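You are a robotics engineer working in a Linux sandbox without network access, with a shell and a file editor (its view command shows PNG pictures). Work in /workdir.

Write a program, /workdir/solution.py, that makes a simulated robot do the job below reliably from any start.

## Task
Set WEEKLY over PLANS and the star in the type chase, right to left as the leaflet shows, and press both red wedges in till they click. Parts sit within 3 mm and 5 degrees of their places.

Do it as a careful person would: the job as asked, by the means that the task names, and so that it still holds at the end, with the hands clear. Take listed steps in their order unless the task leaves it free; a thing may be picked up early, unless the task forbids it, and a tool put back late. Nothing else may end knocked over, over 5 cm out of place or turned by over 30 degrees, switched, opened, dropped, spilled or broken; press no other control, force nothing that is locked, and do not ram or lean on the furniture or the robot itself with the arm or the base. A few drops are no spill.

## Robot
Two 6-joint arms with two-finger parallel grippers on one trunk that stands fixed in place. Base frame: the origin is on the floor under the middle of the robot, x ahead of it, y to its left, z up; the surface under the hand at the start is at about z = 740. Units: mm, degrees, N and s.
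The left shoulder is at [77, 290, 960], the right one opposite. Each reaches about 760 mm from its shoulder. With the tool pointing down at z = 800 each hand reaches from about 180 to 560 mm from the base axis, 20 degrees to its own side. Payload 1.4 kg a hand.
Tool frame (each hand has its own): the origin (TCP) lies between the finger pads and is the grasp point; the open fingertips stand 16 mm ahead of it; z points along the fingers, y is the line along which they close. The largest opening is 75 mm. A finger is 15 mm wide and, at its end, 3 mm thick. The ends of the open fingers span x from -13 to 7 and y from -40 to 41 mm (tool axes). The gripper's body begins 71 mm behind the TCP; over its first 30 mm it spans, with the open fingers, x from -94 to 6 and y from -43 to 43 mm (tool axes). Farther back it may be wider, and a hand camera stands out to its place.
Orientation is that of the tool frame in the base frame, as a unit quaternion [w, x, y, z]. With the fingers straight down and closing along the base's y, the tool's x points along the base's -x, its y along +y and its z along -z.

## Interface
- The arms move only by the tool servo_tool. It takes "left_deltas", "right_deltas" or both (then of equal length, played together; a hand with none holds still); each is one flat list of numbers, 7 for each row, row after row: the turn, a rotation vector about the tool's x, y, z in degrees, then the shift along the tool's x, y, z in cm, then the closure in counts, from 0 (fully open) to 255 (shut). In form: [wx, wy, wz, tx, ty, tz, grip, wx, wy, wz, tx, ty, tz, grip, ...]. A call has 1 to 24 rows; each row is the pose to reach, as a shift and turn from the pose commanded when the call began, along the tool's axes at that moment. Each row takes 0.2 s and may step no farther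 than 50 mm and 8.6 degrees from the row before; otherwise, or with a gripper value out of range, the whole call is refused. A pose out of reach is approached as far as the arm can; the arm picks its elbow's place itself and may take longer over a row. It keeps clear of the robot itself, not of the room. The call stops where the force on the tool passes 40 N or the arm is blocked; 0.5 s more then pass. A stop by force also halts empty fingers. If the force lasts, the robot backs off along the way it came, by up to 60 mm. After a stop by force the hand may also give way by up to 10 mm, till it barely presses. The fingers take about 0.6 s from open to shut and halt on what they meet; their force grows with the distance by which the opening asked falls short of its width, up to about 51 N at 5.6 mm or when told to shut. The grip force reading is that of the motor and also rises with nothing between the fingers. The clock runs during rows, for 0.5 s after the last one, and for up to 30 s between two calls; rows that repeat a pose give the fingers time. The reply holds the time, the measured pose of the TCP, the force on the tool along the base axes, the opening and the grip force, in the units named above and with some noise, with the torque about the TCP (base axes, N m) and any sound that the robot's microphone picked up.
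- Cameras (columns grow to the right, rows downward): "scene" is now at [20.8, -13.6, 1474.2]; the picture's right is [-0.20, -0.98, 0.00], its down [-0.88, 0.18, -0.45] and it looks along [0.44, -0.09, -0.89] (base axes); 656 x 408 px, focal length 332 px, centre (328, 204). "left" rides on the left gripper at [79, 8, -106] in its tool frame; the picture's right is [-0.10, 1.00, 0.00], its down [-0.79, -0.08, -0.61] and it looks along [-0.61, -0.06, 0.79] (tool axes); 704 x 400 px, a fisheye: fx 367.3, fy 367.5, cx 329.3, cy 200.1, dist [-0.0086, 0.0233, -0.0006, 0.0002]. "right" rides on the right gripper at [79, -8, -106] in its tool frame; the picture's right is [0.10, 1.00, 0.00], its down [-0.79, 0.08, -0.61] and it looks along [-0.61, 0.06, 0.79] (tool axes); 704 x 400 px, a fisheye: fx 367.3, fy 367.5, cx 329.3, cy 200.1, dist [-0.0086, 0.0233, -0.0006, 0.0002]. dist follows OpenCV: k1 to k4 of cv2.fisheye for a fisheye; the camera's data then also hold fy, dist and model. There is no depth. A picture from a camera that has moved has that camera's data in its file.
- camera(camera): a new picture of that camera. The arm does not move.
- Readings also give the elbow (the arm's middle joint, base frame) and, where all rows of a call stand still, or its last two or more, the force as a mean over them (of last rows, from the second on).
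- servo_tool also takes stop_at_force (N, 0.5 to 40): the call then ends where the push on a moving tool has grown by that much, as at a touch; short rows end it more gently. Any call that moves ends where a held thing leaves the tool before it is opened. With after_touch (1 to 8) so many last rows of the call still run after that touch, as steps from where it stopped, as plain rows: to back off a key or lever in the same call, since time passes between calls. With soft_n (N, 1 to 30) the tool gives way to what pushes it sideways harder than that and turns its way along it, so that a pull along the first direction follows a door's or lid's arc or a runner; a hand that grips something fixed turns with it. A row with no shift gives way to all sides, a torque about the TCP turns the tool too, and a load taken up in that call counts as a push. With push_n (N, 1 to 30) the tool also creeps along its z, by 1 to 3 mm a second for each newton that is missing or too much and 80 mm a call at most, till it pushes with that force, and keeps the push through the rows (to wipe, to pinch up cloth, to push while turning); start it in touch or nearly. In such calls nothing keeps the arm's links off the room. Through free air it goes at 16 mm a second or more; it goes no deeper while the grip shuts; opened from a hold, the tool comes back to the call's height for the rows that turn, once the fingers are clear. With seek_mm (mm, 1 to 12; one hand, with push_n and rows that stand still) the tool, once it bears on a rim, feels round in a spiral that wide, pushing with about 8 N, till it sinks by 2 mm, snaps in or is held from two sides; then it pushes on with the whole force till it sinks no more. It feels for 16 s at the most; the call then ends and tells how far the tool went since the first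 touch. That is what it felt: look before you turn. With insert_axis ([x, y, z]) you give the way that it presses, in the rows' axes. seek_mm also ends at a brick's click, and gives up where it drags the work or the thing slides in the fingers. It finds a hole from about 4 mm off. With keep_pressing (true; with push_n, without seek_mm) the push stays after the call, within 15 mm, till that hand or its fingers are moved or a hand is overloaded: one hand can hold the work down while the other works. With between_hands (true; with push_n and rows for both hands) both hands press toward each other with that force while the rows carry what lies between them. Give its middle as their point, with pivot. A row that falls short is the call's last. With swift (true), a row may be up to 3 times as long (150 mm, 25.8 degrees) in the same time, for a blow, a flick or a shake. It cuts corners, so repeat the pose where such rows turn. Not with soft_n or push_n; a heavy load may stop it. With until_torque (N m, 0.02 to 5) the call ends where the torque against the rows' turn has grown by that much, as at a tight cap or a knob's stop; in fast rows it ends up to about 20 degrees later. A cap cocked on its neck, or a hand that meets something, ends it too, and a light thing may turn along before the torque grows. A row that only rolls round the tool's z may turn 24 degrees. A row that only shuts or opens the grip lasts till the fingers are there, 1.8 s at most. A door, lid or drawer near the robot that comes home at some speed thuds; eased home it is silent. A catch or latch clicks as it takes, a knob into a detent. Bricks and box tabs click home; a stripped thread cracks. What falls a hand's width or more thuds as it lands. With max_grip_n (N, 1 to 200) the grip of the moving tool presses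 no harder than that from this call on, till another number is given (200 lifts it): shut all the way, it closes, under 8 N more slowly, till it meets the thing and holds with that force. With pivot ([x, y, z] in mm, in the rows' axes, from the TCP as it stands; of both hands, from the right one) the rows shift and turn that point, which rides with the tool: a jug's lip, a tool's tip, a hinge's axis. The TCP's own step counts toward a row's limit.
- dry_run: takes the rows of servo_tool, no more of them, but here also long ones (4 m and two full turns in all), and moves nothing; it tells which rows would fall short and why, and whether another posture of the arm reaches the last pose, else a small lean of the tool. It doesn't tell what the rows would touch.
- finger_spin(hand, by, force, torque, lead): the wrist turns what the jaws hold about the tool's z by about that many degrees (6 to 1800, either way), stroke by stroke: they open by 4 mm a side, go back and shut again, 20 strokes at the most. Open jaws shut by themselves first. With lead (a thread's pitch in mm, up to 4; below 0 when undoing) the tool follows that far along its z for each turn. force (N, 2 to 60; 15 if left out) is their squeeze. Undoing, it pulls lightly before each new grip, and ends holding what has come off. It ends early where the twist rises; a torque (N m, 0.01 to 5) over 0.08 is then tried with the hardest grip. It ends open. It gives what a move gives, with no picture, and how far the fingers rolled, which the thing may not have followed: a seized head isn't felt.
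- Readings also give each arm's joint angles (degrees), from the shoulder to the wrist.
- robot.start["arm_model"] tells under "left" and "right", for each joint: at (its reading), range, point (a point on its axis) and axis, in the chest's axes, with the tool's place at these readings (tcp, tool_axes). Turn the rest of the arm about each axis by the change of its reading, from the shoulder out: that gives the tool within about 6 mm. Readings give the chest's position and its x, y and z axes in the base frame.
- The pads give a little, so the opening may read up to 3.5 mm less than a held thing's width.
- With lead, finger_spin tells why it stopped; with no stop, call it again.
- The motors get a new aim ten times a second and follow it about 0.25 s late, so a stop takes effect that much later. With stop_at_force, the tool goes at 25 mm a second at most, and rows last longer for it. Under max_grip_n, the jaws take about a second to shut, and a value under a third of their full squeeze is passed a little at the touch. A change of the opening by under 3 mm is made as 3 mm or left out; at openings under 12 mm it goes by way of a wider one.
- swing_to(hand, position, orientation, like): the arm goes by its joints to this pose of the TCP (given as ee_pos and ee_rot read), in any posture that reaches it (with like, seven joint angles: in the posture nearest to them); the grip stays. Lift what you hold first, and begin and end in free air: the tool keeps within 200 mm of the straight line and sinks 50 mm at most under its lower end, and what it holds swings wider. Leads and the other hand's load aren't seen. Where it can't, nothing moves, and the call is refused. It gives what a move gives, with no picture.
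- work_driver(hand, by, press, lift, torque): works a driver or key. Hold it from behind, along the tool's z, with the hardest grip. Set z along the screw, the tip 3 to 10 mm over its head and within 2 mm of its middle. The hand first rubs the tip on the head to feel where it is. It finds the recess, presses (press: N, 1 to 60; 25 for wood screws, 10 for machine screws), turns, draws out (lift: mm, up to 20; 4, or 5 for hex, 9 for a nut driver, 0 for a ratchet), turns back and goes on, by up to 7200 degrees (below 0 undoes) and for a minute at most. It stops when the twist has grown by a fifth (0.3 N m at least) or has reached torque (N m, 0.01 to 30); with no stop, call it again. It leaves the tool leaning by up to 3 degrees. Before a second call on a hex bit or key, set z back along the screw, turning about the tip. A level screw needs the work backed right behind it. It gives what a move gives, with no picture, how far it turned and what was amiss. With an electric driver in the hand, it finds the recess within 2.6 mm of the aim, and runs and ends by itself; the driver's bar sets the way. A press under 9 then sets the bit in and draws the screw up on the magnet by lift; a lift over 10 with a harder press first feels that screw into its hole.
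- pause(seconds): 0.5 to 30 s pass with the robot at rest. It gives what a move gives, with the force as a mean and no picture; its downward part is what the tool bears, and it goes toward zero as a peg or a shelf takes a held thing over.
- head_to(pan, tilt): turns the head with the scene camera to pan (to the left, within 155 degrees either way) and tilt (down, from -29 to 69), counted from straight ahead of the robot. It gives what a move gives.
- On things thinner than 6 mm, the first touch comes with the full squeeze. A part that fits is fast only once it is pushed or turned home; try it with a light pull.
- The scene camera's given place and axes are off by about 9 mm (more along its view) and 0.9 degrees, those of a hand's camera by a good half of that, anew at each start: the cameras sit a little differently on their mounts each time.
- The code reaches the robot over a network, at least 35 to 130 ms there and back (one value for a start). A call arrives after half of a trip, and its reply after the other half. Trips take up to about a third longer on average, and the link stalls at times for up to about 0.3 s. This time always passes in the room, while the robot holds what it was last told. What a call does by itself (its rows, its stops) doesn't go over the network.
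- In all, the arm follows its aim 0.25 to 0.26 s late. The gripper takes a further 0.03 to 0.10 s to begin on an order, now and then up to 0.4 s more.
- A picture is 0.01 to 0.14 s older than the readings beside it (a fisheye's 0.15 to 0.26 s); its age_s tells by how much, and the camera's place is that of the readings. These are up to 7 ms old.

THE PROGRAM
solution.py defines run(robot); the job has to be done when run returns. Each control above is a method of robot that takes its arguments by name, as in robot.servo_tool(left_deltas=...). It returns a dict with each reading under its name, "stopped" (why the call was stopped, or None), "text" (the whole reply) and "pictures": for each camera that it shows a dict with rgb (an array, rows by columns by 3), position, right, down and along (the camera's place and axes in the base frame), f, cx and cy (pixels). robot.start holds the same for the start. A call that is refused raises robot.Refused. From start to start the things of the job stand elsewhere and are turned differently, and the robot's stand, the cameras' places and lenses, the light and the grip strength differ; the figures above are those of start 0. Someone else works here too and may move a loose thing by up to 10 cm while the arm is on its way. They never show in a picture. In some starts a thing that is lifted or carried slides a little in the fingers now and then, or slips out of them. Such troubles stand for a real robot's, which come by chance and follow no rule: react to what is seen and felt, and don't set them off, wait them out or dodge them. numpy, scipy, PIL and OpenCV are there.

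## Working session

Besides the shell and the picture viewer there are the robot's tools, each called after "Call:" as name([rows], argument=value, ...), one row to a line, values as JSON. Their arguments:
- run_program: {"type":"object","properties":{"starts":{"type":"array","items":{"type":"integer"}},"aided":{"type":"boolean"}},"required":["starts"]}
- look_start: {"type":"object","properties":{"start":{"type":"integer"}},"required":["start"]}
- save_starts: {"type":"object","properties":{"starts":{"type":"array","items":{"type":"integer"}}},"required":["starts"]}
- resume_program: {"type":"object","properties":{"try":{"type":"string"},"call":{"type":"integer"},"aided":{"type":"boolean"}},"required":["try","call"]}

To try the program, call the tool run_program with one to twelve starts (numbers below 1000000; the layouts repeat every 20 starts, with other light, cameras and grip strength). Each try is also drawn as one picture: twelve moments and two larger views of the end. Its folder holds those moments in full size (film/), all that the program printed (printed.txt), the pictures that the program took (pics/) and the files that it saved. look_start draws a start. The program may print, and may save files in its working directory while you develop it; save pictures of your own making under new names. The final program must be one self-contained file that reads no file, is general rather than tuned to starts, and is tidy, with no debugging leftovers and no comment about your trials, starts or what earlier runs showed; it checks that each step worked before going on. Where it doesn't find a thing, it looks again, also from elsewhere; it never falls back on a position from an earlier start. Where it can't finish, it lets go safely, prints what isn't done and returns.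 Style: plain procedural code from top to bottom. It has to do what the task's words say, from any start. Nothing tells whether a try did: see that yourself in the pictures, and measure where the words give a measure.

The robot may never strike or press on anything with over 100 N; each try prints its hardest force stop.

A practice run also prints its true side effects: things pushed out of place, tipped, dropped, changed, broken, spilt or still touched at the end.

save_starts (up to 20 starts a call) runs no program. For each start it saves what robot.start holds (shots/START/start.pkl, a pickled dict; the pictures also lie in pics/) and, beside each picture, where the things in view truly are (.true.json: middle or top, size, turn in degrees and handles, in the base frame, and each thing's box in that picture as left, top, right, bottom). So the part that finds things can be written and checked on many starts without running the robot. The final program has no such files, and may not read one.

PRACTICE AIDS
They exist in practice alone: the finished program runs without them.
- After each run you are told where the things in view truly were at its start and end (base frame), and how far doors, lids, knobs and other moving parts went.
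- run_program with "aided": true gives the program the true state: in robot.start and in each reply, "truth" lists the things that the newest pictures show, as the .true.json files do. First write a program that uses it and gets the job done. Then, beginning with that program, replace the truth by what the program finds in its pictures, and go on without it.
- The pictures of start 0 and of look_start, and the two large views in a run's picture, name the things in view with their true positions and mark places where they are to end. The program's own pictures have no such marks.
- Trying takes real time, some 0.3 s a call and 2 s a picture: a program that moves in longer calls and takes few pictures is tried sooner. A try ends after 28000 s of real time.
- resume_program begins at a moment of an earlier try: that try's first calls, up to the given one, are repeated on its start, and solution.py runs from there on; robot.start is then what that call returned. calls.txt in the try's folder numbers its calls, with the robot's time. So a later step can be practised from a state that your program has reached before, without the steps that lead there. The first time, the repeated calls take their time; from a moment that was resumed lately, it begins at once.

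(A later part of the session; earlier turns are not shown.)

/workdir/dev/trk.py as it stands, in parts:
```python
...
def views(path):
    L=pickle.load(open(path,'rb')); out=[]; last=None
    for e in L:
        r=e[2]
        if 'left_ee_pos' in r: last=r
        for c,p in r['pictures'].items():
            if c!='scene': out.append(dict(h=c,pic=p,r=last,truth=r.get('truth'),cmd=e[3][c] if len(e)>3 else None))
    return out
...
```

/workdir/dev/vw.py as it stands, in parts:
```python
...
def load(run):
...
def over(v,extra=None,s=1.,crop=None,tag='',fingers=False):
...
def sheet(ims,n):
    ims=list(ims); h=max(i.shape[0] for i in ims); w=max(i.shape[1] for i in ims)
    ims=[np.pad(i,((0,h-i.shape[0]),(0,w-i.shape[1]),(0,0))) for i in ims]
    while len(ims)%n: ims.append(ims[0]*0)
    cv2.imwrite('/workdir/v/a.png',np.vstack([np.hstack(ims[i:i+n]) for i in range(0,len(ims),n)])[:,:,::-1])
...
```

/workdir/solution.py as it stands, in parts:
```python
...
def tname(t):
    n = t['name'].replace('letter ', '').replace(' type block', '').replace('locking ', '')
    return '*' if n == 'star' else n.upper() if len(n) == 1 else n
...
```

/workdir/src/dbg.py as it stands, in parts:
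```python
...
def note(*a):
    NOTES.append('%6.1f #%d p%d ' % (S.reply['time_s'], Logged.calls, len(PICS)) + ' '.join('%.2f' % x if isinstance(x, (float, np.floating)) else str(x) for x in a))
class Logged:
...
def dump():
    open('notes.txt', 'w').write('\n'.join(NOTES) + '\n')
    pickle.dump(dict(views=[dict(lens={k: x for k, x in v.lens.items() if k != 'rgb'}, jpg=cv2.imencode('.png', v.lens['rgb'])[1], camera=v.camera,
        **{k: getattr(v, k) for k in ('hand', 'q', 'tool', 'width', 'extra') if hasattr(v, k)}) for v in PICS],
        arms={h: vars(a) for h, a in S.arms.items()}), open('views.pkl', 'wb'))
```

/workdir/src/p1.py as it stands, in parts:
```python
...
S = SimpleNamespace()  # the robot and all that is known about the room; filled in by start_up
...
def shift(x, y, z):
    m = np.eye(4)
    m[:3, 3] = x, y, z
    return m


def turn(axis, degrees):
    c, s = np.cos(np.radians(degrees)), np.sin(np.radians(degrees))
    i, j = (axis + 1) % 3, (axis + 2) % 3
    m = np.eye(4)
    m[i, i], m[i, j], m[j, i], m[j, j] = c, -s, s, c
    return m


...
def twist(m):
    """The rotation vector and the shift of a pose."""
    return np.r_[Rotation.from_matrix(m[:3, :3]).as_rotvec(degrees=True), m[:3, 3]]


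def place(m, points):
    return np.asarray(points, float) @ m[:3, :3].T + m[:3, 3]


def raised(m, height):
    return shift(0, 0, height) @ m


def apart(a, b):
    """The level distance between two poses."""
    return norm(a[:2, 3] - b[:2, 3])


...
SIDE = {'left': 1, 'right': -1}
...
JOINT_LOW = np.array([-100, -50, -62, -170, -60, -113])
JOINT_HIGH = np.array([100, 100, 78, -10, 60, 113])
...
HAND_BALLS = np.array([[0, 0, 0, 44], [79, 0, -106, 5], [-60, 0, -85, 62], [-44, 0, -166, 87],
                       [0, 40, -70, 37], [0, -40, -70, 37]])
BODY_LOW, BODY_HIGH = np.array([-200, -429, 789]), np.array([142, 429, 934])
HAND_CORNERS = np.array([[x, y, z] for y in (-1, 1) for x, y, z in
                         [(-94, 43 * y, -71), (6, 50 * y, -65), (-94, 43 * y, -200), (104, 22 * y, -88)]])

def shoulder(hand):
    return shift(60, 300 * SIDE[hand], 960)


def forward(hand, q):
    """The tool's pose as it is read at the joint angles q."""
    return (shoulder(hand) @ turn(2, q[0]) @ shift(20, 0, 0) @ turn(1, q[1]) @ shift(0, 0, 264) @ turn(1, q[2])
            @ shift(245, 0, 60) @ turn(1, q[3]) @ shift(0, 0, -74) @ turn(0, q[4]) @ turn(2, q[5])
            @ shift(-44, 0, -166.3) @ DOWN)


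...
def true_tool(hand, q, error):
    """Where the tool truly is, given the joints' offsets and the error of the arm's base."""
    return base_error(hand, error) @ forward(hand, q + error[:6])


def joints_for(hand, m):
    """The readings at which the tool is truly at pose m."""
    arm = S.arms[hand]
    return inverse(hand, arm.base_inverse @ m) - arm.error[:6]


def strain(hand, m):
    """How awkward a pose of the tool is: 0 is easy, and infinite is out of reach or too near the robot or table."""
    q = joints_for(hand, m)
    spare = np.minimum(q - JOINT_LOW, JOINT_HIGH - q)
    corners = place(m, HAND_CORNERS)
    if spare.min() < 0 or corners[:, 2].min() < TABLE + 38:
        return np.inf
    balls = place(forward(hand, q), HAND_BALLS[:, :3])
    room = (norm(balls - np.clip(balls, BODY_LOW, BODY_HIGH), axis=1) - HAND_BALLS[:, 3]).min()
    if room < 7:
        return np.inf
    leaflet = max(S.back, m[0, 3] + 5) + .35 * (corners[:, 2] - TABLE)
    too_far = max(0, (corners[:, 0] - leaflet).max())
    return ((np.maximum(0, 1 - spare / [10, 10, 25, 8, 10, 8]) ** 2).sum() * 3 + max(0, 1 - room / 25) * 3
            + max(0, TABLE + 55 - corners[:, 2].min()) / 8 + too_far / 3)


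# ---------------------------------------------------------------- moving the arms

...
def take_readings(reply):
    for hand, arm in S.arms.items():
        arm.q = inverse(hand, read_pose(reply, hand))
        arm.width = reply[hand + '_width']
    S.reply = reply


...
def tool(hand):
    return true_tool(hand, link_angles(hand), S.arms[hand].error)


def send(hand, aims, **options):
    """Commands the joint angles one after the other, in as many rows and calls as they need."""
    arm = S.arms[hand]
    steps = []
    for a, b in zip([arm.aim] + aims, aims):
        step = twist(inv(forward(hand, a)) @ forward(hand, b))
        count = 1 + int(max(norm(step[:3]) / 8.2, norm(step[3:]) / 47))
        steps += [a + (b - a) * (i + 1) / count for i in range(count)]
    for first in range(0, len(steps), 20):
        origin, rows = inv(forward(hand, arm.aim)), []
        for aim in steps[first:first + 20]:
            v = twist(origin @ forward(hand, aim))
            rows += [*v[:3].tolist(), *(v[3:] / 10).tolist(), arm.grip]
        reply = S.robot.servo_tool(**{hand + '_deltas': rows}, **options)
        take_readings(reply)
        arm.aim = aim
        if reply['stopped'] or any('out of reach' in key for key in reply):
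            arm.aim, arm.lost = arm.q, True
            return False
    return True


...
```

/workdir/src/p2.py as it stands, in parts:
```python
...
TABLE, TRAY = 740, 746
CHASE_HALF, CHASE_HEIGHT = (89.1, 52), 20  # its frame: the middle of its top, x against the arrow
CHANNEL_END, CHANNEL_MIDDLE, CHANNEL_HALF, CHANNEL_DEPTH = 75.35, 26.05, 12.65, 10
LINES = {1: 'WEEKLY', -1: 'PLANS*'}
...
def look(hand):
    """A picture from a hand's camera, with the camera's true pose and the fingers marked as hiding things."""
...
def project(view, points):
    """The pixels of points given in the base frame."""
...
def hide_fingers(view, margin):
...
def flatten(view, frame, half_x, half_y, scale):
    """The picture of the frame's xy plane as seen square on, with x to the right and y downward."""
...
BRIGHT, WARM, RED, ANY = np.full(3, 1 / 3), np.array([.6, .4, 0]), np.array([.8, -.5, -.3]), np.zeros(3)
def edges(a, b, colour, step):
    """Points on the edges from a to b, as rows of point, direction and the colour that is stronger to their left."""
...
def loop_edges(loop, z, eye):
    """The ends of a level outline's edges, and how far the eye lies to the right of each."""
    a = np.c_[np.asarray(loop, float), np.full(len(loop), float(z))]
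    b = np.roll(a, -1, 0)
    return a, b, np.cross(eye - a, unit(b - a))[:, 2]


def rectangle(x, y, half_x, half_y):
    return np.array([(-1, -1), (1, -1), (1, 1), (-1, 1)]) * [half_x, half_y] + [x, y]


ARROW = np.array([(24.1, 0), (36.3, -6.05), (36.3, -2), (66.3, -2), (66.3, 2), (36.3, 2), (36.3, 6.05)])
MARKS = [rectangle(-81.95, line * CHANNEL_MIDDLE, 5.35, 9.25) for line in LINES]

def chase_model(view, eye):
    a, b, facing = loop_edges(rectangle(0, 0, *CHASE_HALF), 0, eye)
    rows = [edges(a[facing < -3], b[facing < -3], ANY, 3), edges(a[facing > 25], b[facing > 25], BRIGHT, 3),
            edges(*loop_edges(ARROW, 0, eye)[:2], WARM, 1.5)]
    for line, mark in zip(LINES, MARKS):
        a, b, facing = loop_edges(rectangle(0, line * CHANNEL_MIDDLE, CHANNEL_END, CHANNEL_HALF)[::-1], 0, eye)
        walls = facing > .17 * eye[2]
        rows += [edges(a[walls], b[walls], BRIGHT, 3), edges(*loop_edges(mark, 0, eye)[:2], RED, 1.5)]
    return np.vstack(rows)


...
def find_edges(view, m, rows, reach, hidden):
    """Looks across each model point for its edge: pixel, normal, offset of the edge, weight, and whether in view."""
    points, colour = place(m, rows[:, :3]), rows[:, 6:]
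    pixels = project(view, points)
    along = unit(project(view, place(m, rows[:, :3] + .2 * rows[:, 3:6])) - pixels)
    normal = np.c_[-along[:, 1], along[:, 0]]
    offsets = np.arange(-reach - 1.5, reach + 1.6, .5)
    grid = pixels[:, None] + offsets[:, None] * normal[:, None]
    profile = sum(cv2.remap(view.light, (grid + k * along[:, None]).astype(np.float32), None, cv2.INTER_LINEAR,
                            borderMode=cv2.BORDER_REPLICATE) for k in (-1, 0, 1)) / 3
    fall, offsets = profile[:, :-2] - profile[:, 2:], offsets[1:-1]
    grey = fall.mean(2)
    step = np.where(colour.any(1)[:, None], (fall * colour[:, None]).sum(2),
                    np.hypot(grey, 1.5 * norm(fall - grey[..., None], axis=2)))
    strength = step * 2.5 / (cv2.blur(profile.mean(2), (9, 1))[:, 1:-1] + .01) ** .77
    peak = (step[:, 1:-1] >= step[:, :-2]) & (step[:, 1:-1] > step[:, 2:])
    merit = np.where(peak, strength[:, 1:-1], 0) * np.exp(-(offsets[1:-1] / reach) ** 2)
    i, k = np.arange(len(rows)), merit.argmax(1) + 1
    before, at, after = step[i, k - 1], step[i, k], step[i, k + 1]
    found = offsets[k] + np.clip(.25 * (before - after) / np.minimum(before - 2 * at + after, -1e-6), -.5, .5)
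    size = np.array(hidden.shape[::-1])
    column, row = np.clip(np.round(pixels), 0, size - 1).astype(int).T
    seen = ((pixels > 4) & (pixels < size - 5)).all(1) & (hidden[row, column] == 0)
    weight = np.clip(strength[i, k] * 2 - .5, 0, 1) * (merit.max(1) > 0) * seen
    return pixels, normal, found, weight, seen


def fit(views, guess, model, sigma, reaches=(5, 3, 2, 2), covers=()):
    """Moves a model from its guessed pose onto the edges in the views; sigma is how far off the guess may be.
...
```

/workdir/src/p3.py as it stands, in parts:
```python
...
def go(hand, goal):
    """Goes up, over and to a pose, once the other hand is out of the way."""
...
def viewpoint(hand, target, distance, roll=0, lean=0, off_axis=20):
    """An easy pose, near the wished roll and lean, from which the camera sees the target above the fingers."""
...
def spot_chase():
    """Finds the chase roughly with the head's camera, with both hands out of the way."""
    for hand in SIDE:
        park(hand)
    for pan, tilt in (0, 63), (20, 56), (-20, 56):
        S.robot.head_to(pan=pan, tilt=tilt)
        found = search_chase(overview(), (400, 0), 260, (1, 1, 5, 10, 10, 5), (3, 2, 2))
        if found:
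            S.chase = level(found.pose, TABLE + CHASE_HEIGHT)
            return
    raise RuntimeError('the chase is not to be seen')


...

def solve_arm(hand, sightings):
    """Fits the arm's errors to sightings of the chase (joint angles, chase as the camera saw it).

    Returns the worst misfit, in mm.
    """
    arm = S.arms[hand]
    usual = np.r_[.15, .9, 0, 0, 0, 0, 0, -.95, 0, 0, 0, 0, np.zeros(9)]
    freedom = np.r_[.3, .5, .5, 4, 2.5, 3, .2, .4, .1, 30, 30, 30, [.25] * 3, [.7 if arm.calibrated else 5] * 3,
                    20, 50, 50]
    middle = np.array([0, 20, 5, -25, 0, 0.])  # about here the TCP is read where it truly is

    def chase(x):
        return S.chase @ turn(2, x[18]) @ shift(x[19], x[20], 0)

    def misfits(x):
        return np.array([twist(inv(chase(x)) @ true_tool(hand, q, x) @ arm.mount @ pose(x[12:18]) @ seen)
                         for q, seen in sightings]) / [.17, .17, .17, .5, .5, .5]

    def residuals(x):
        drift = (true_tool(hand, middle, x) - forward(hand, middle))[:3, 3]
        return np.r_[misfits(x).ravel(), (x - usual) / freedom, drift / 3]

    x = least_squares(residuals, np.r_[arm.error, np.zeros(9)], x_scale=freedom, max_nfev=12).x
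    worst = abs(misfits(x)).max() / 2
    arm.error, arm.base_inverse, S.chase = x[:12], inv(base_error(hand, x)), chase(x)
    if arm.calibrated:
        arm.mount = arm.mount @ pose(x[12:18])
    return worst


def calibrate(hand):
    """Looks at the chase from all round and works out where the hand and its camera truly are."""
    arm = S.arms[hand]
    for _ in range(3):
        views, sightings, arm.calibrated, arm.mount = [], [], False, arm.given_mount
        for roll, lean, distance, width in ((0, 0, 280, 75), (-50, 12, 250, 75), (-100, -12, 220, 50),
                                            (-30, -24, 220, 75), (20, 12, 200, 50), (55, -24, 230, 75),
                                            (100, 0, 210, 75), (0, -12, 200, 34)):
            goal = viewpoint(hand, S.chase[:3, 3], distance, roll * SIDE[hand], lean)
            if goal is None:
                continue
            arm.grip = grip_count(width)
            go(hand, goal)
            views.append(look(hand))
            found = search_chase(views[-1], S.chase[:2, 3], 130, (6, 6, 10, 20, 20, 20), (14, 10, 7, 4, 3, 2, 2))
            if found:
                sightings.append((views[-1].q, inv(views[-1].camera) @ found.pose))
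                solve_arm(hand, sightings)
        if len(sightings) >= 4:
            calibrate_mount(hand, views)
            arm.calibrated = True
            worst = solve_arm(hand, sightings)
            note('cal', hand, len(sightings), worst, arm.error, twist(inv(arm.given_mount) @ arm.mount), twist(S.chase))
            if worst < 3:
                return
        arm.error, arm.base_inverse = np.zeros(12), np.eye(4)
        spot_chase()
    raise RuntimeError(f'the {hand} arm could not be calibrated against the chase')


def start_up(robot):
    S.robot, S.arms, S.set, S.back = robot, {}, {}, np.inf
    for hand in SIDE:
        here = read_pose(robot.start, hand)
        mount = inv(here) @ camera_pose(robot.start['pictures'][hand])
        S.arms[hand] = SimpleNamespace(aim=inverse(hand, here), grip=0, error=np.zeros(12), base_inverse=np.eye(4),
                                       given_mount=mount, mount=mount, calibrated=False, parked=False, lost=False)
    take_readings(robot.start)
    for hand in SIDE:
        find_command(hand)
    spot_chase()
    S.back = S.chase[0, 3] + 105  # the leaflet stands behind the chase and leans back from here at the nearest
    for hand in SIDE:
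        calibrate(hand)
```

View /workdir/v/a.png

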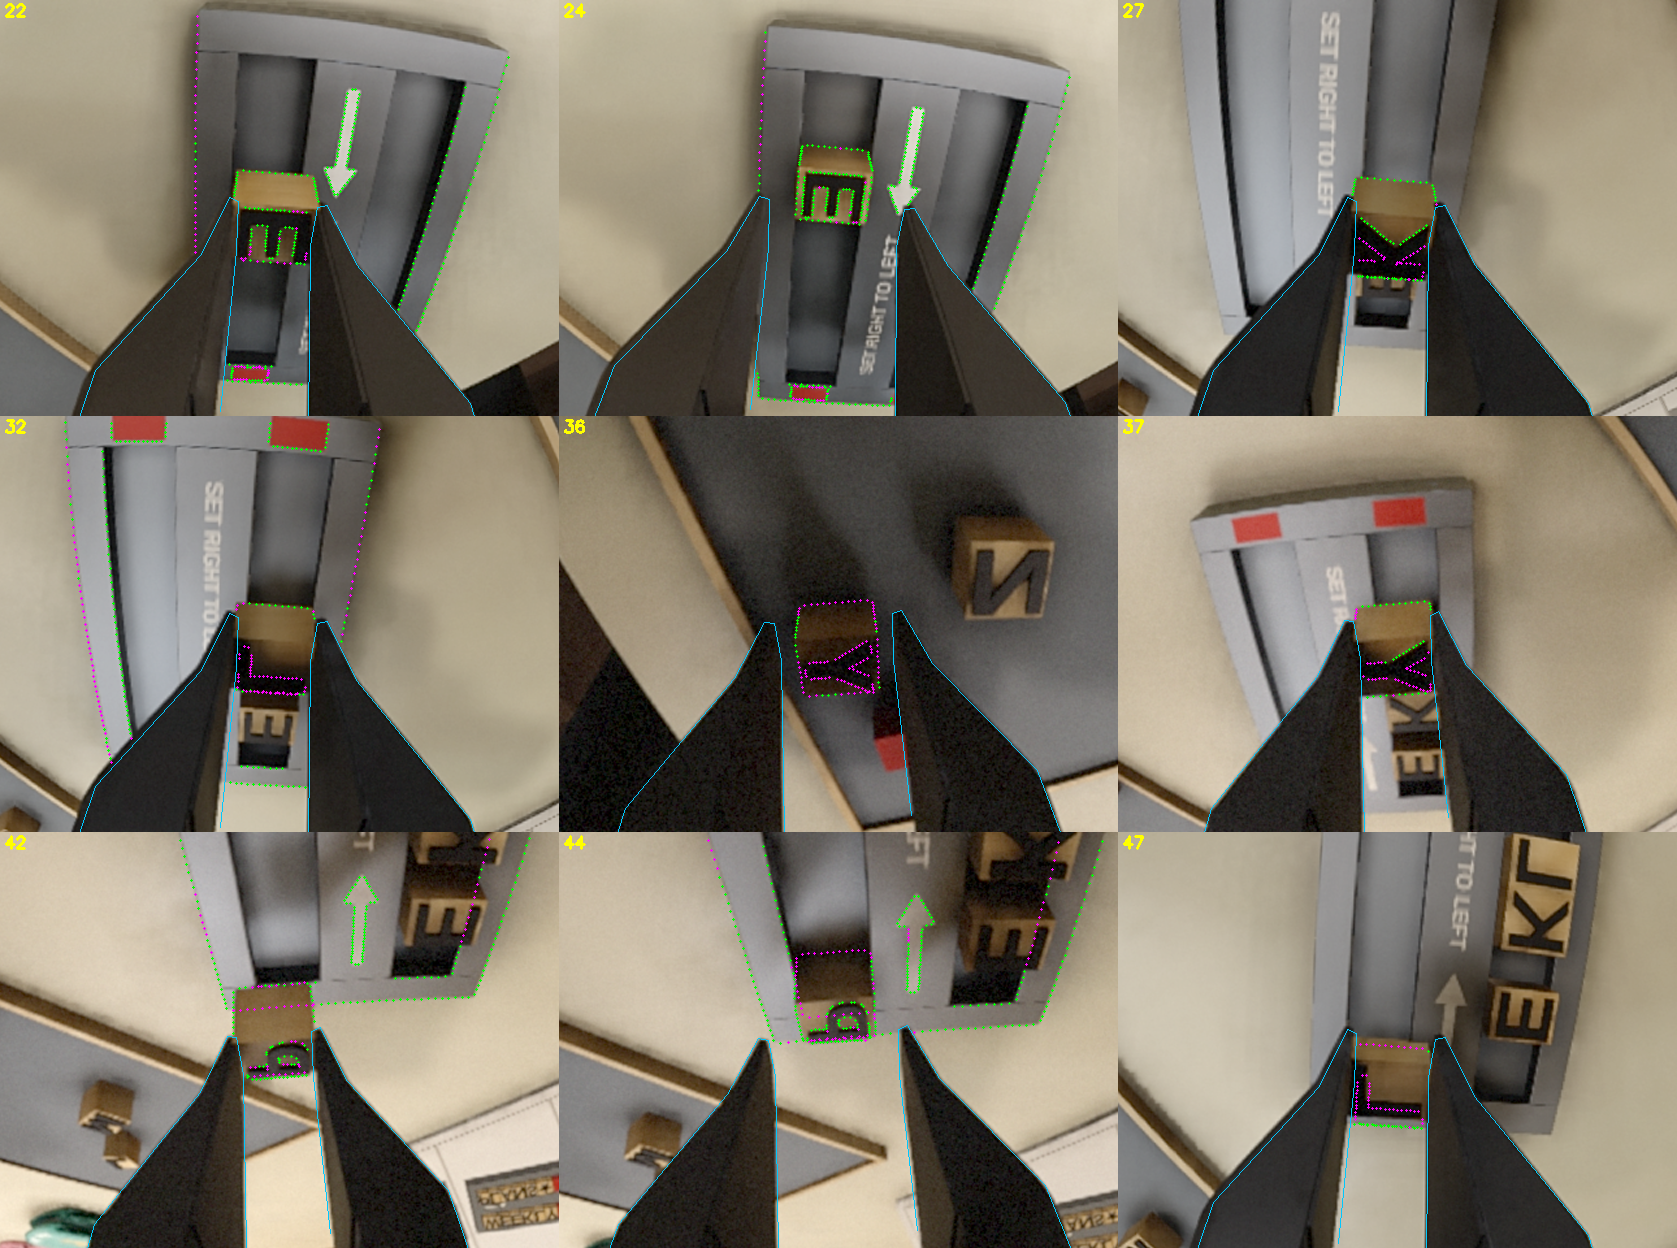

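```bash
cd /workdir; cut -c1-150 runs/008_start0/notes.txt | sed 's/  */ /g' | tail -34 | grep -v -e settled -e ' down' -e ' at '; cd dev; export OMP_NUM_THREADS=1 OPENBLAS_NUM_THREADS=1; python3 -c "
from vw import *
V=load('008'); n=len(V)-1; print(n)
sheet([over(V[i],extra=[],s=3,crop=(240,60,420,250),tag=i) for i in (n-11,n-10,n-9,n-5,n-4,n-3)],3)"
```

```text
 433.7 #271 p62 home [ 0.4 -0.5 -0.2 -3.1 1.7 0.2] [-3.7, -2.8, 1.3] [ 0.4 1.6 -0.6 0.4 -0.3 -0.5]
 435.5 #272 p62 slide [ 0.3 -0.5 0.3 3.8 1. 0.9] [-0.7, 0.3, -3.1] [-0.5 -1.4 -1.2 1. 0.3 0.6]
 436.7 #274 p63 open [ 0.3 -0.6 0.1 5.9 0.7 1. ] [-0.7, 0.6, -2.4] [-0.3 -1.3 -1.3 1.1 0.4 0.6]
 437.9 #276 p64 chase 0.51 [ 0.1 -0.1 -0.1 0.1 -3.1 2.2]
 437.9 #276 p64 RESULT S 0.53 [ 1.5 7. 1.1 0.7 0.4 -0.5]
 437.9 #276 p64 skip *
 437.9 #276 p64 ===== wedge left 0.00 0 0
 454.2 #282 p65 part 0.53 [-0. -0. 1.4 -1.5 -0.9 0.7]
 460.0 #287 p66 grip 23.10 50.50 [-0.6 0.8 -0.2 -1.5 -2.3 -0.2]
 464.9 #290 p67 inhand 0.18 [ 0. -0.2 -0. 0.9 -0. 0.6] [0.3 4. 0.3 1.6 0.3 2.6]
 464.9 #290 p67 no chase
 468.7 #293 p67 over [-0.3 -0.1 -0. 0.2 0.2 14. ] [0.3, -0.3, 0.1] [-0.1 0.2 0. 0.8 -0.3 -0.1]
 470.3 #295 p68 press [-0.2 0.3 -0.1 -0.6 -0.5 7.4] [-0.4, 0.1, 6.4] [-0.1 1.3 1.2 -1.7 -0. -0. ]
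 471.9 #296 p68 press [-0.2 0.3 -0.1 -0.6 -0.6 7.1] [0.4, -0.3, 8.5] [-0. 2.2 1.7 -3.1 0.2 0.1]
 473.6 #297 p68 press [-0.2 0.3 -0.1 -0.7 -0.6 6.6] [-1.2, 0.9, 14.5] [-0. 3.8 2.3 -5.2 0.3 0.2]
 475.8 #298 p68 press [-0.2 0.3 -0.1 -0.9 -0.7 5.9] [-0.6, 2.2, 21.0] [-0.1 6. 2.7 -7.9 0.3 0.2]
 479.5 #303 p70 RESULT wedge 0.23 [-0.8 -0.6 0.3 -1.7 -0.3 12.1]
 479.5 #303 p70 ===== wedge left 0.00 0 0
 484.2 #306 p71 part 0.41 [-0. -0. 1.3 -0. 0.2 0.7]
 492.3 #313 p72 grip 23.10 51.10 [-0.2 0.4 -0.1 -0.3 -0.7 -0.1]
 497.6 #316 p73 inhand 0.01 [-0. -0.2 0. 1. 0. 0.6] [0.3 4. 0.3 1.6 0.3 2.6]
 497.6 #316 p73 no chase
 501.4 #319 p73 over [ 0. 0.2 0.4 0.4 0.1 13.9] [-1.3, 1.7, -0.2] [-0.1 0.2 0. -0.7 -0.2 0.2]
 503.0 #321 p74 press [-0.1 -0.5 0.2 2.1 -0.6 7.6] [0.1, 1.1, 5.0] [-0.1 1.7 0.7 -0.7 -0. -0. ]
 504.6 #322 p74 press [-0.1 -0.5 0.4 2. -0.1 7.2] [0.0, 0.9, 7.8] [-0.1 2.5 1.2 -2.1 0. -0.3]
 506.3 #323 p74 press [-0.1 -0.5 0.2 1.9 -0.6 6.8] [1.2, -1.9, 15.7] [-0.1 4.1 1.8 -4.2 0.1 -0.3]
 508.5 #324 p74 press [-0.1 -0.5 0.2 1.9 -0.5 5.9] [-0.6, 1.7, 22.0] [-0.1 6.3 2.3 -6.9 0.1 -0.3]
 512.2 #329 p76 RESULT wedge 0.16 [ 2.3 0. -1.4 -3. 3.3 -0.5]
76
```

View /workdir/v/a.png

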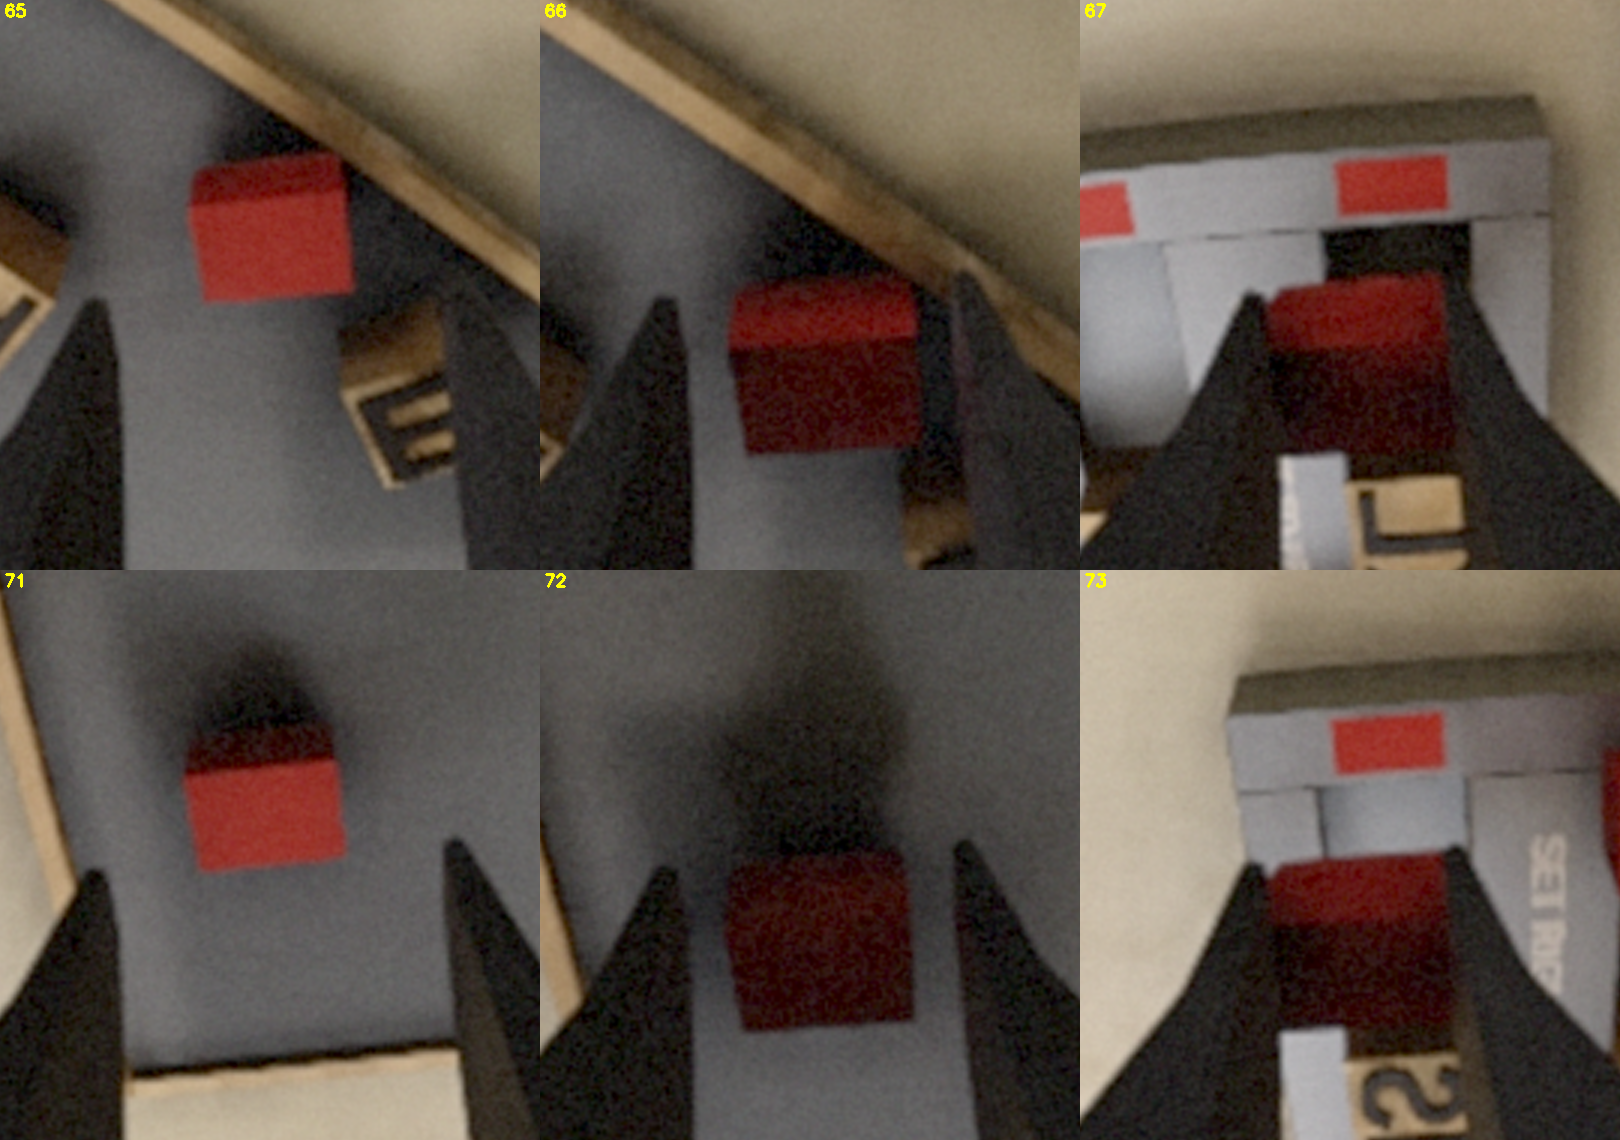

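```bash
cd /workdir/dev; export OMP_NUM_THREADS=1 OPENBLAS_NUM_THREADS=1; cat > t2.py <<'E'
from vw import *
V=load('008')
def classes(eye):
    out={}
    a,b,f=loop_edges(rectangle(0,0,*CHASE_HALF),0,eye); D=np.array([0,0,1.])
    for i in range(4):
        ax='yx'[i%2]
        if f[i]<0: out.setdefault('far_'+ax,[]).append(edges(a[i:i+1],b[i:i+1],ANY,3))
        if f[i]>20: out.setdefault('neartop_'+ax,[]).append(edges(a[i:i+1],b[i:i+1],BRIGHT,3)); out.setdefault('nearfoot_'+ax,[]).append(edges(a[i:i+1]-20*D,b[i:i+1]-20*D,-WARM,3))
    out['arrow']=[edges(*loop_edges(ARROW,0,eye)[:2],WARM,1.5)]
    for line,mark in zip(LINES,MARKS):
        a,b,f=loop_edges(rectangle(0,line*CHANNEL_MIDDLE,CHANNEL_END,CHANNEL_HALF)[::-1],0,eye)
        for i in range(4):
            ax='yx'[i%2]+('' if i%2 else 'o' if abs(a[i,1])>26 else 'i')
            if f[i]>.12*eye[2]: out.setdefault('walltop_'+ax,[]).append(edges(a[i:i+1],b[i:i+1],BRIGHT,3)); out.setdefault('wallfoot_'+ax,[]).append(edges(a[i:i+1]-10*D,b[i:i+1]-10*D,-BRIGHT,3))
            if f[i]<-3: out.setdefault('lip_'+ax,[]).append(edges(a[i:i+1],b[i:i+1],ANY,3))
        out.setdefault('mark',[]).append(edges(*loop_edges(mark,0,eye)[:2],RED,1.5))
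    return {k:np.vstack(v) for k,v in out.items()}
R={}
C0=shift(412,-48,760)@turn(2,-42); ims=[]
for i in list(range(2,18))+[22,24,27,29,32,34]:
    v=V[i]
    if i<18:
        a=S.arms[v.hand]; v.tool=true_tool(v.hand,v.q,a.error); v.camera=v.tool@a.mount; v.hidden[:]=0; hide_fingers(v,3)
    C=shift(414.9,-49.6,760)@turn(2,-41.2) if v.hand=='left' else shift(406.9,-47.1,760)@turn(2,-40.9)
    f=fit([v],C,chase_model,[1,1,1,3,3,3],(5,3,2,2)); print(i,v.hand[0],twist(inv(C)@f.pose),'%.2f'%f.share,int(f.points),'|',f.spread)
    for k,rows in classes((inv(f.pose)@v.camera)[:3,3]).items():
        px,n,off,w,seen=find_edges(v,f.pose,rows,3,v.hidden)
        nn=np.c_[rows[:,4],-rows[:,3],0*w]; sc=((project(v,place(f.pose,rows[:,:3]+nn))-px)*n).sum(1)
        if seen.sum()>5 and f.share>.5: R.setdefault(k,[]).append((np.median((off/sc)[w>.3]) if (w>.3).sum()>3 else np.nan,w[seen].mean()))
    if i in (10,11,12,13,14,15,16,17,32): ims.append(over(v,[('chase',f.pose)],.8,tag=i))
for k,r in sorted(R.items()): r=np.array(r); print(k,len(r),'off mm %.2f sd %.2f  w %.2f'%(np.nanmedian(r[:,0]),np.nanstd(r[:,0]),r[:,1].mean()))
sheet(ims,3)
E
python3 t2.py 2>&1 | grep -v -i warn
```

```text
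2 l [-0.08 -0.27  0.04 -0.05 -0.38  0.38] 0.51 132 | [0.32 0.3  0.08 0.52 0.07 0.37]
3 l [ 0.09 -0.11 -0.07  0.75  0.6  -0.12] 0.74 257 | [0.17 0.19 0.1  0.1  0.13 0.28]
4 l [ 0.16 -0.11 -0.09 -0.46 -0.3   0.24] 0.72 295 | [0.11 0.13 0.08 0.08 0.09 0.14]
5 l [-0.04  0.08 -0.12  0.26 -0.55 -0.43] 0.78 270 | [0.13 0.12 0.08 0.1  0.1  0.2 ]
6 l [ 0.35 -0.17 -0.19  1.48  0.1  -0.87] 0.60 128 | [0.28 0.2  0.1  0.32 0.09 0.25]
7 l [ 0.11  0.07  0.08  0.26  0.59 -0.67] 0.71 246 | [0.1  0.14 0.13 0.15 0.16 0.2 ]
8 l [-0.04  0.2  -0.12  0.13 -0.12 -0.11] 0.61 200 | [0.21 0.2  0.05 0.12 0.05 0.13]
9 l [-0.08  0.09 -0.11 -1.29  0.09  0.75] 0.52 132 | [0.24 0.21 0.07 0.33 0.06 0.21]
10 r [ 0.07  0.03  0.09 -0.56  0.44  0.02] 0.68 283 | [0.13 0.2  0.11 0.11 0.12 0.2 ]
11 r [-0.11  0.06  0.11 -0.52 -0.01  0.14] 0.67 274 | [0.17 0.2  0.08 0.11 0.07 0.19]
12 r [ 0.19 -0.43  0.02  0.29  0.23  0.22] 0.59 152 | [0.21 0.13 0.06 0.18 0.06 0.21]
13 r [ 0.18 -0.3  -0.04  0.13  0.44  0.01] 0.55 219 | [0.09 0.12 0.11 0.09 0.13 0.13]
14 r [ 0.17  0.22  0.11 -0.59 -0.26  0.28] 0.75 233 | [0.16 0.17 0.07 0.12 0.05 0.13]
15 r [ 0.24  0.15 -0.03  0.61 -0.03 -0.61] 0.74 226 | [0.18 0.15 0.08 0.41 0.08 0.26]
16 r [-0.15  0.04  0.1   0.33 -0.55 -0.34] 0.50 120 | [0.37 0.28 0.11 0.23 0.1  0.28]
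17 r [ 0.05  0.08  0.07  0.09 -0.12  0.25] 0.65 256 | [0.1  0.12 0.07 0.09 0.07 0.1 ]
22 r [-0.66 -0.21  0.03 -1.49  0.06  0.35] 0.58 133 | [0.23 0.13 0.07 0.19 0.08 0.22]
24 r [-0.28 -0.65 -0.14  0.82 -1.83  2.8 ] 0.63 136 | [0.23 0.14 0.07 0.19 0.07 0.23]
27 r [ 0.62  0.46 -0.14  0.39 -0.64 -0.18] 0.44 69 | [0.38 0.38 0.15 0.97 0.15 0.39]
29 r [ 0.21  0.32 -0.26  0.81 -1.93  4.33] 0.46 75 | [0.5  0.21 0.08 0.5  0.12 0.18]
32 r [-0.72 -0.03 -0.03 -0.51 -0.78  0.55] 0.48 93 | [0.36 0.14 0.07 0.09 0.12 0.18]
34 r [-0.92  0.09 -0.12  0.44 -1.91  2.4 ] 0.47 108 | [0.29 0.12 0.04 0.08 0.07 0.14]
arrow 17 off mm -0.01 sd 0.04  w 0.94
far_x 17 off mm -0.03 sd 0.06  w 0.87
far_y 17 off mm 0.04 sd 0.26  w 0.80
lip_x 5 off mm -1.25 sd 0.66  w 0.98
lip_yi 17 off mm -0.50 sd 0.16  w 0.61
lip_yo 10 off mm -0.52 sd 0.28  w 0.69
mark 13 off mm -0.40 sd 0.23  w 1.00
nearfoot_x 3 off mm 0.01 sd 0.25  w 0.65
nearfoot_y 7 off mm -0.01 sd 0.52  w 0.63
neartop_x 3 off mm -0.23 sd 0.15  w 0.96
neartop_y 8 off mm -0.03 sd 0.04  w 0.79
wallfoot_x 17 off mm 0.37 sd 0.16  w 0.54
wallfoot_yi 11 off mm 0.25 sd 0.23  w 0.69
wallfoot_yo 17 off mm 0.24 sd 0.21  w 0.56
walltop_x 17 off mm -0.08 sd 0.11  w 0.97
walltop_yi 11 off mm 0.05 sd 0.14  w 0.99
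walltop_yo 17 off mm -0.00 sd 0.22  w 0.97
```

```bash
cd /workdir/src; python3 - <<'E'
def sub(f,a,b):
    s=open(f).read(); assert s.count(a)==1,(f,a,s.count(a)); open(f,'w').write(s.replace(a,b))
s=open('p1.py').read()
i=s.index('def strain('); j=s.index('# ---------------------------------------------------------------- moving the arms')
s=s[:i]+'''def strain(hand, m, free=0):
    """How awkward a pose of the tool is: 0 is easy, infinite is out of reach or too near the robot or the table.

    The leaflet leans back from x = S.back at the nearest, or from x = free if the table is known to be free so far.
    """
    q = joints_for(hand, m)
    spare = np.minimum(q - JOINT_LOW, JOINT_HIGH - q)
    if spare.min() < 0:
        return np.inf
    corners = place(m, HAND_CORNERS)
    balls = place(forward(hand, q), HAND_BALLS[:, :3])
    room = (norm(balls - np.clip(balls, BODY_LOW, BODY_HIGH), axis=1) - HAND_BALLS[:, 3]).min()
    if room < 7 or corners[1:, 2].min() < TABLE + 18:
        return np.inf
    too_far = (corners[:, 0] - max(S.back, free) - .35 * (corners[:, 2] - TABLE)).max()
    return ((np.maximum(0, 1 - spare / [10, 10, 25, 8, 10, 8]) ** 2).sum() * 3 + max(0, 1 - room / 25) * 3
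            + max(0, TABLE + 45 - corners[1:, 2].min()) / 12 + max(0, too_far) / 3)


'''+s[j:]
open('p1.py','w').write(s)
sub('p1.py','''HAND_CORNERS = np.array([[x, y, z] for y in (-1, 1) for x, y, z in
                         [(-94, 43 * y, -71), (6, 50 * y, -65), (-94, 43 * y, -200), (104, 22 * y, -88)]])''',
'''HAND_CORNERS = np.array([(0, 0, 16)] + [corner for y in (-1, 1) for corner in (
    (-94, 43 * y, -71), (6, 50 * y, -65), (-94, 43 * y, -200), (104, 22 * y, -88))])''')
sub('p1.py','''        arm.aim = aim
''','''        arm.aim, arm.still = aim, len(steps) > 2 and np.allclose(steps[-3], aim)
''')
sub('p2.py','''    arm = S.arms[hand]
    picture = S.robot.camera(camera=hand)''','''    arm = S.arms[hand]
    if not arm.still:
        take_readings(S.robot.pause(seconds=.6))
        arm.still = True
    picture = S.robot.camera(camera=hand)''')
sub('p2.py','''    rows = [edges(a[facing < -3], b[facing < -3], ANY, 3), edges(a[facing > 25], b[facing > 25], BRIGHT, 3),
            edges(*loop_edges(ARROW, 0, eye)[:2], WARM, 1.5)]
    for line, mark in zip(LINES, MARKS):
        a, b, facing = loop_edges(rectangle(0, line * CHANNEL_MIDDLE, CHANNEL_END, CHANNEL_HALF)[::-1], 0, eye)
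        walls = facing > .17 * eye[2]
        rows += [edges(a[walls], b[walls], BRIGHT, 3), edges(*loop_edges(mark, 0, eye)[:2], RED, 1.5)]
''','''    far, near, foot = facing < -3, facing > .14 * eye[2], np.array([0, 0, CHASE_HEIGHT])
    rows = [edges(a[far], b[far], ANY, 3), edges(a[near], b[near], BRIGHT, 3),
            edges(a[near] - foot, b[near] - foot, -WARM, 6), edges(*loop_edges(ARROW, 0, eye)[:2], WARM, 1.5)]
    for line, mark in zip(LINES, MARKS):
        rows.append(edges(*loop_edges(mark, 0, eye)[:2], RED, 1.5))
        for z, bevel, colour, step in (0, .3, BRIGHT, 3), (-CHANNEL_DEPTH, 0, -BRIGHT, 6):
            outline = rectangle(0, line * CHANNEL_MIDDLE, CHANNEL_END + bevel, CHANNEL_HALF + bevel)
            a, b, facing = loop_edges(outline[::-1], z, eye)
            rows.append(edges(a[facing > .14 * eye[2]], b[facing > .14 * eye[2]], colour, step))
''')
sub('p2.py','= 75.35, 26.05, 12.65, 10','= 75.05, 26.05, 12.35, 10')
sub('p2.py','5.35, 9.25)','5.15, 9.05)')
sub('p2.py',"weight = np.clip(strength[i, k] * 2 - .5, 0, 1) *","weight = np.clip(strength[i, k] * np.where(colour.any(1), 3.3, 2.2) - .5, 0, 1) *")
sub('p2.py'," * (merit.max(1) > 0) * seen\n    return pixels, normal, found, weight, seen"," * seen\n    return pixels, normal, found, weight * (merit.max(1) > 0), seen")
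sub('p3.py','''                                       given_mount=mount, mount=mount, calibrated=False, parked=False, lost=False)''','''                                       given_mount=mount, mount=mount, calibrated=False, parked=False, lost=False,
                                       still=True)''')
sub('p3.py','''    for hand in SIDE:
        calibrate(hand)
''','''    calibrate('left')
    by_left = S.chase
    calibrate('right')
    if apart(by_left, S.chase) < 22 and by_left[:3, 0] @ S.chase[:3, 0] > .999:  # one frame for both arms
        arm = S.arms['right']
        arm.base_inverse = arm.base_inverse @ S.chase @ inv(by_left)
        arm.error[6:] = twist(inv(shoulder('right')) @ inv(arm.base_inverse) @ shoulder('right'))
        S.chase = by_left
''')
sub('p3.py','''                solve_arm(hand, sightings)
        if''','''                solve_arm(hand, sightings)
                colours.append(table_colour(views[-1], found.pose))
        if''')
sub('p3.py','views, sightings, arm.calibrated, arm.mount = [], [], False, arm.given_mount','views, sightings, colours, arm.calibrated, arm.mount = [], [], [], False, arm.given_mount')
sub('p3.py','''            arm.calibrated = True
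''','''            arm.calibrated, arm.table = True, np.median(np.vstack(colours), axis=0)
''')
sub('p3.py','''def calibrate(hand):''','''def table_colour(view, chase):
    """Samples of the table's colour from around the chase."""
    rgb, seen = flatten(view, raised(chase, -CHASE_HEIGHT), 125, 88, .25)
    seen[5:-5, 5:-5] = False
    return rgb[seen]


def calibrate(hand):''')
E
cat > x2.py <<'E'
GRID = np.array([(x, y, TABLE + 25) for x in range(200, 630, 30) for y in range(-540, 541, 30)], float)
def well_seen(view, points):
    pixels = project(view, points); eye = view.camera[:3, 3] - points
    size = np.array(view.hidden.shape[::-1])
    column, row = np.clip(np.round(pixels), 0, size - 1).astype(int).T
    room = cv2.distanceTransform(np.pad(1 - view.hidden[1:-1, 1:-1], 1), cv2.DIST_L2, 3)[row, column]
    return (room * norm(eye, axis=1) / view.lens['f'] > 18) & (eye[:, 2] > .72 * norm(eye, axis=1)) & (norm(eye, axis=1) < 420)
def tname(t):
    n = t['name'].replace('letter ', '').replace(' type block', '').replace('locking ', '')
    return '*' if n == 'star' else n.upper() if len(n) == 1 else n
def run(robot):
    try: main(Logged(robot))
    finally: dump()
def main(robot):
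    start_up(robot); TR = {}
    for hand in ('right', 'left'):
        todo = GRID[GRID[:, 1] * SIDE[hand] >= 0]
        while len(todo):
            todo = todo[norm(todo[:, :2] - [380, 270 * SIDE[hand]], axis=1).argsort()]
            target = todo[norm((todo - todo[0]) / [70, 130, 1], axis=1) < 1].mean(0)
            goal = viewpoint(hand, target, 320, 0, 12, 22); todo = todo[1:]
            if goal is None: note('none', target); todo = todo[norm(todo - target, axis=1) > 50]; continue
            go(hand, goal); v = look(hand); v.extra = 'sweep'; todo = todo[~well_seen(v, todo)]; note('sweep', target, len(todo))
            for t in S.truth: TR[t['name'], tuple(t['centre'])] = t
        for t in TR.values():
            if t['centre'][1] * SIDE[hand] > 0 and (t['tilt'] or 'wedge' in t['name']):
                for roll in (-100, 0, 100):
                    goal = viewpoint(hand, np.array(t['centre']), 190, roll, -20, 23)
                    if goal is not None: go(hand, goal); look(hand).extra = ('close', tname(t), t['centre'])
    pickle.dump(([dict(t, name=tname(t)) for t in TR.values()], S.chase), open('truth.pkl', 'wb'))
E
cat p1.py p2.py p3.py dbg.py x2.py > ../solution.py
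```

```text
(no output)
```

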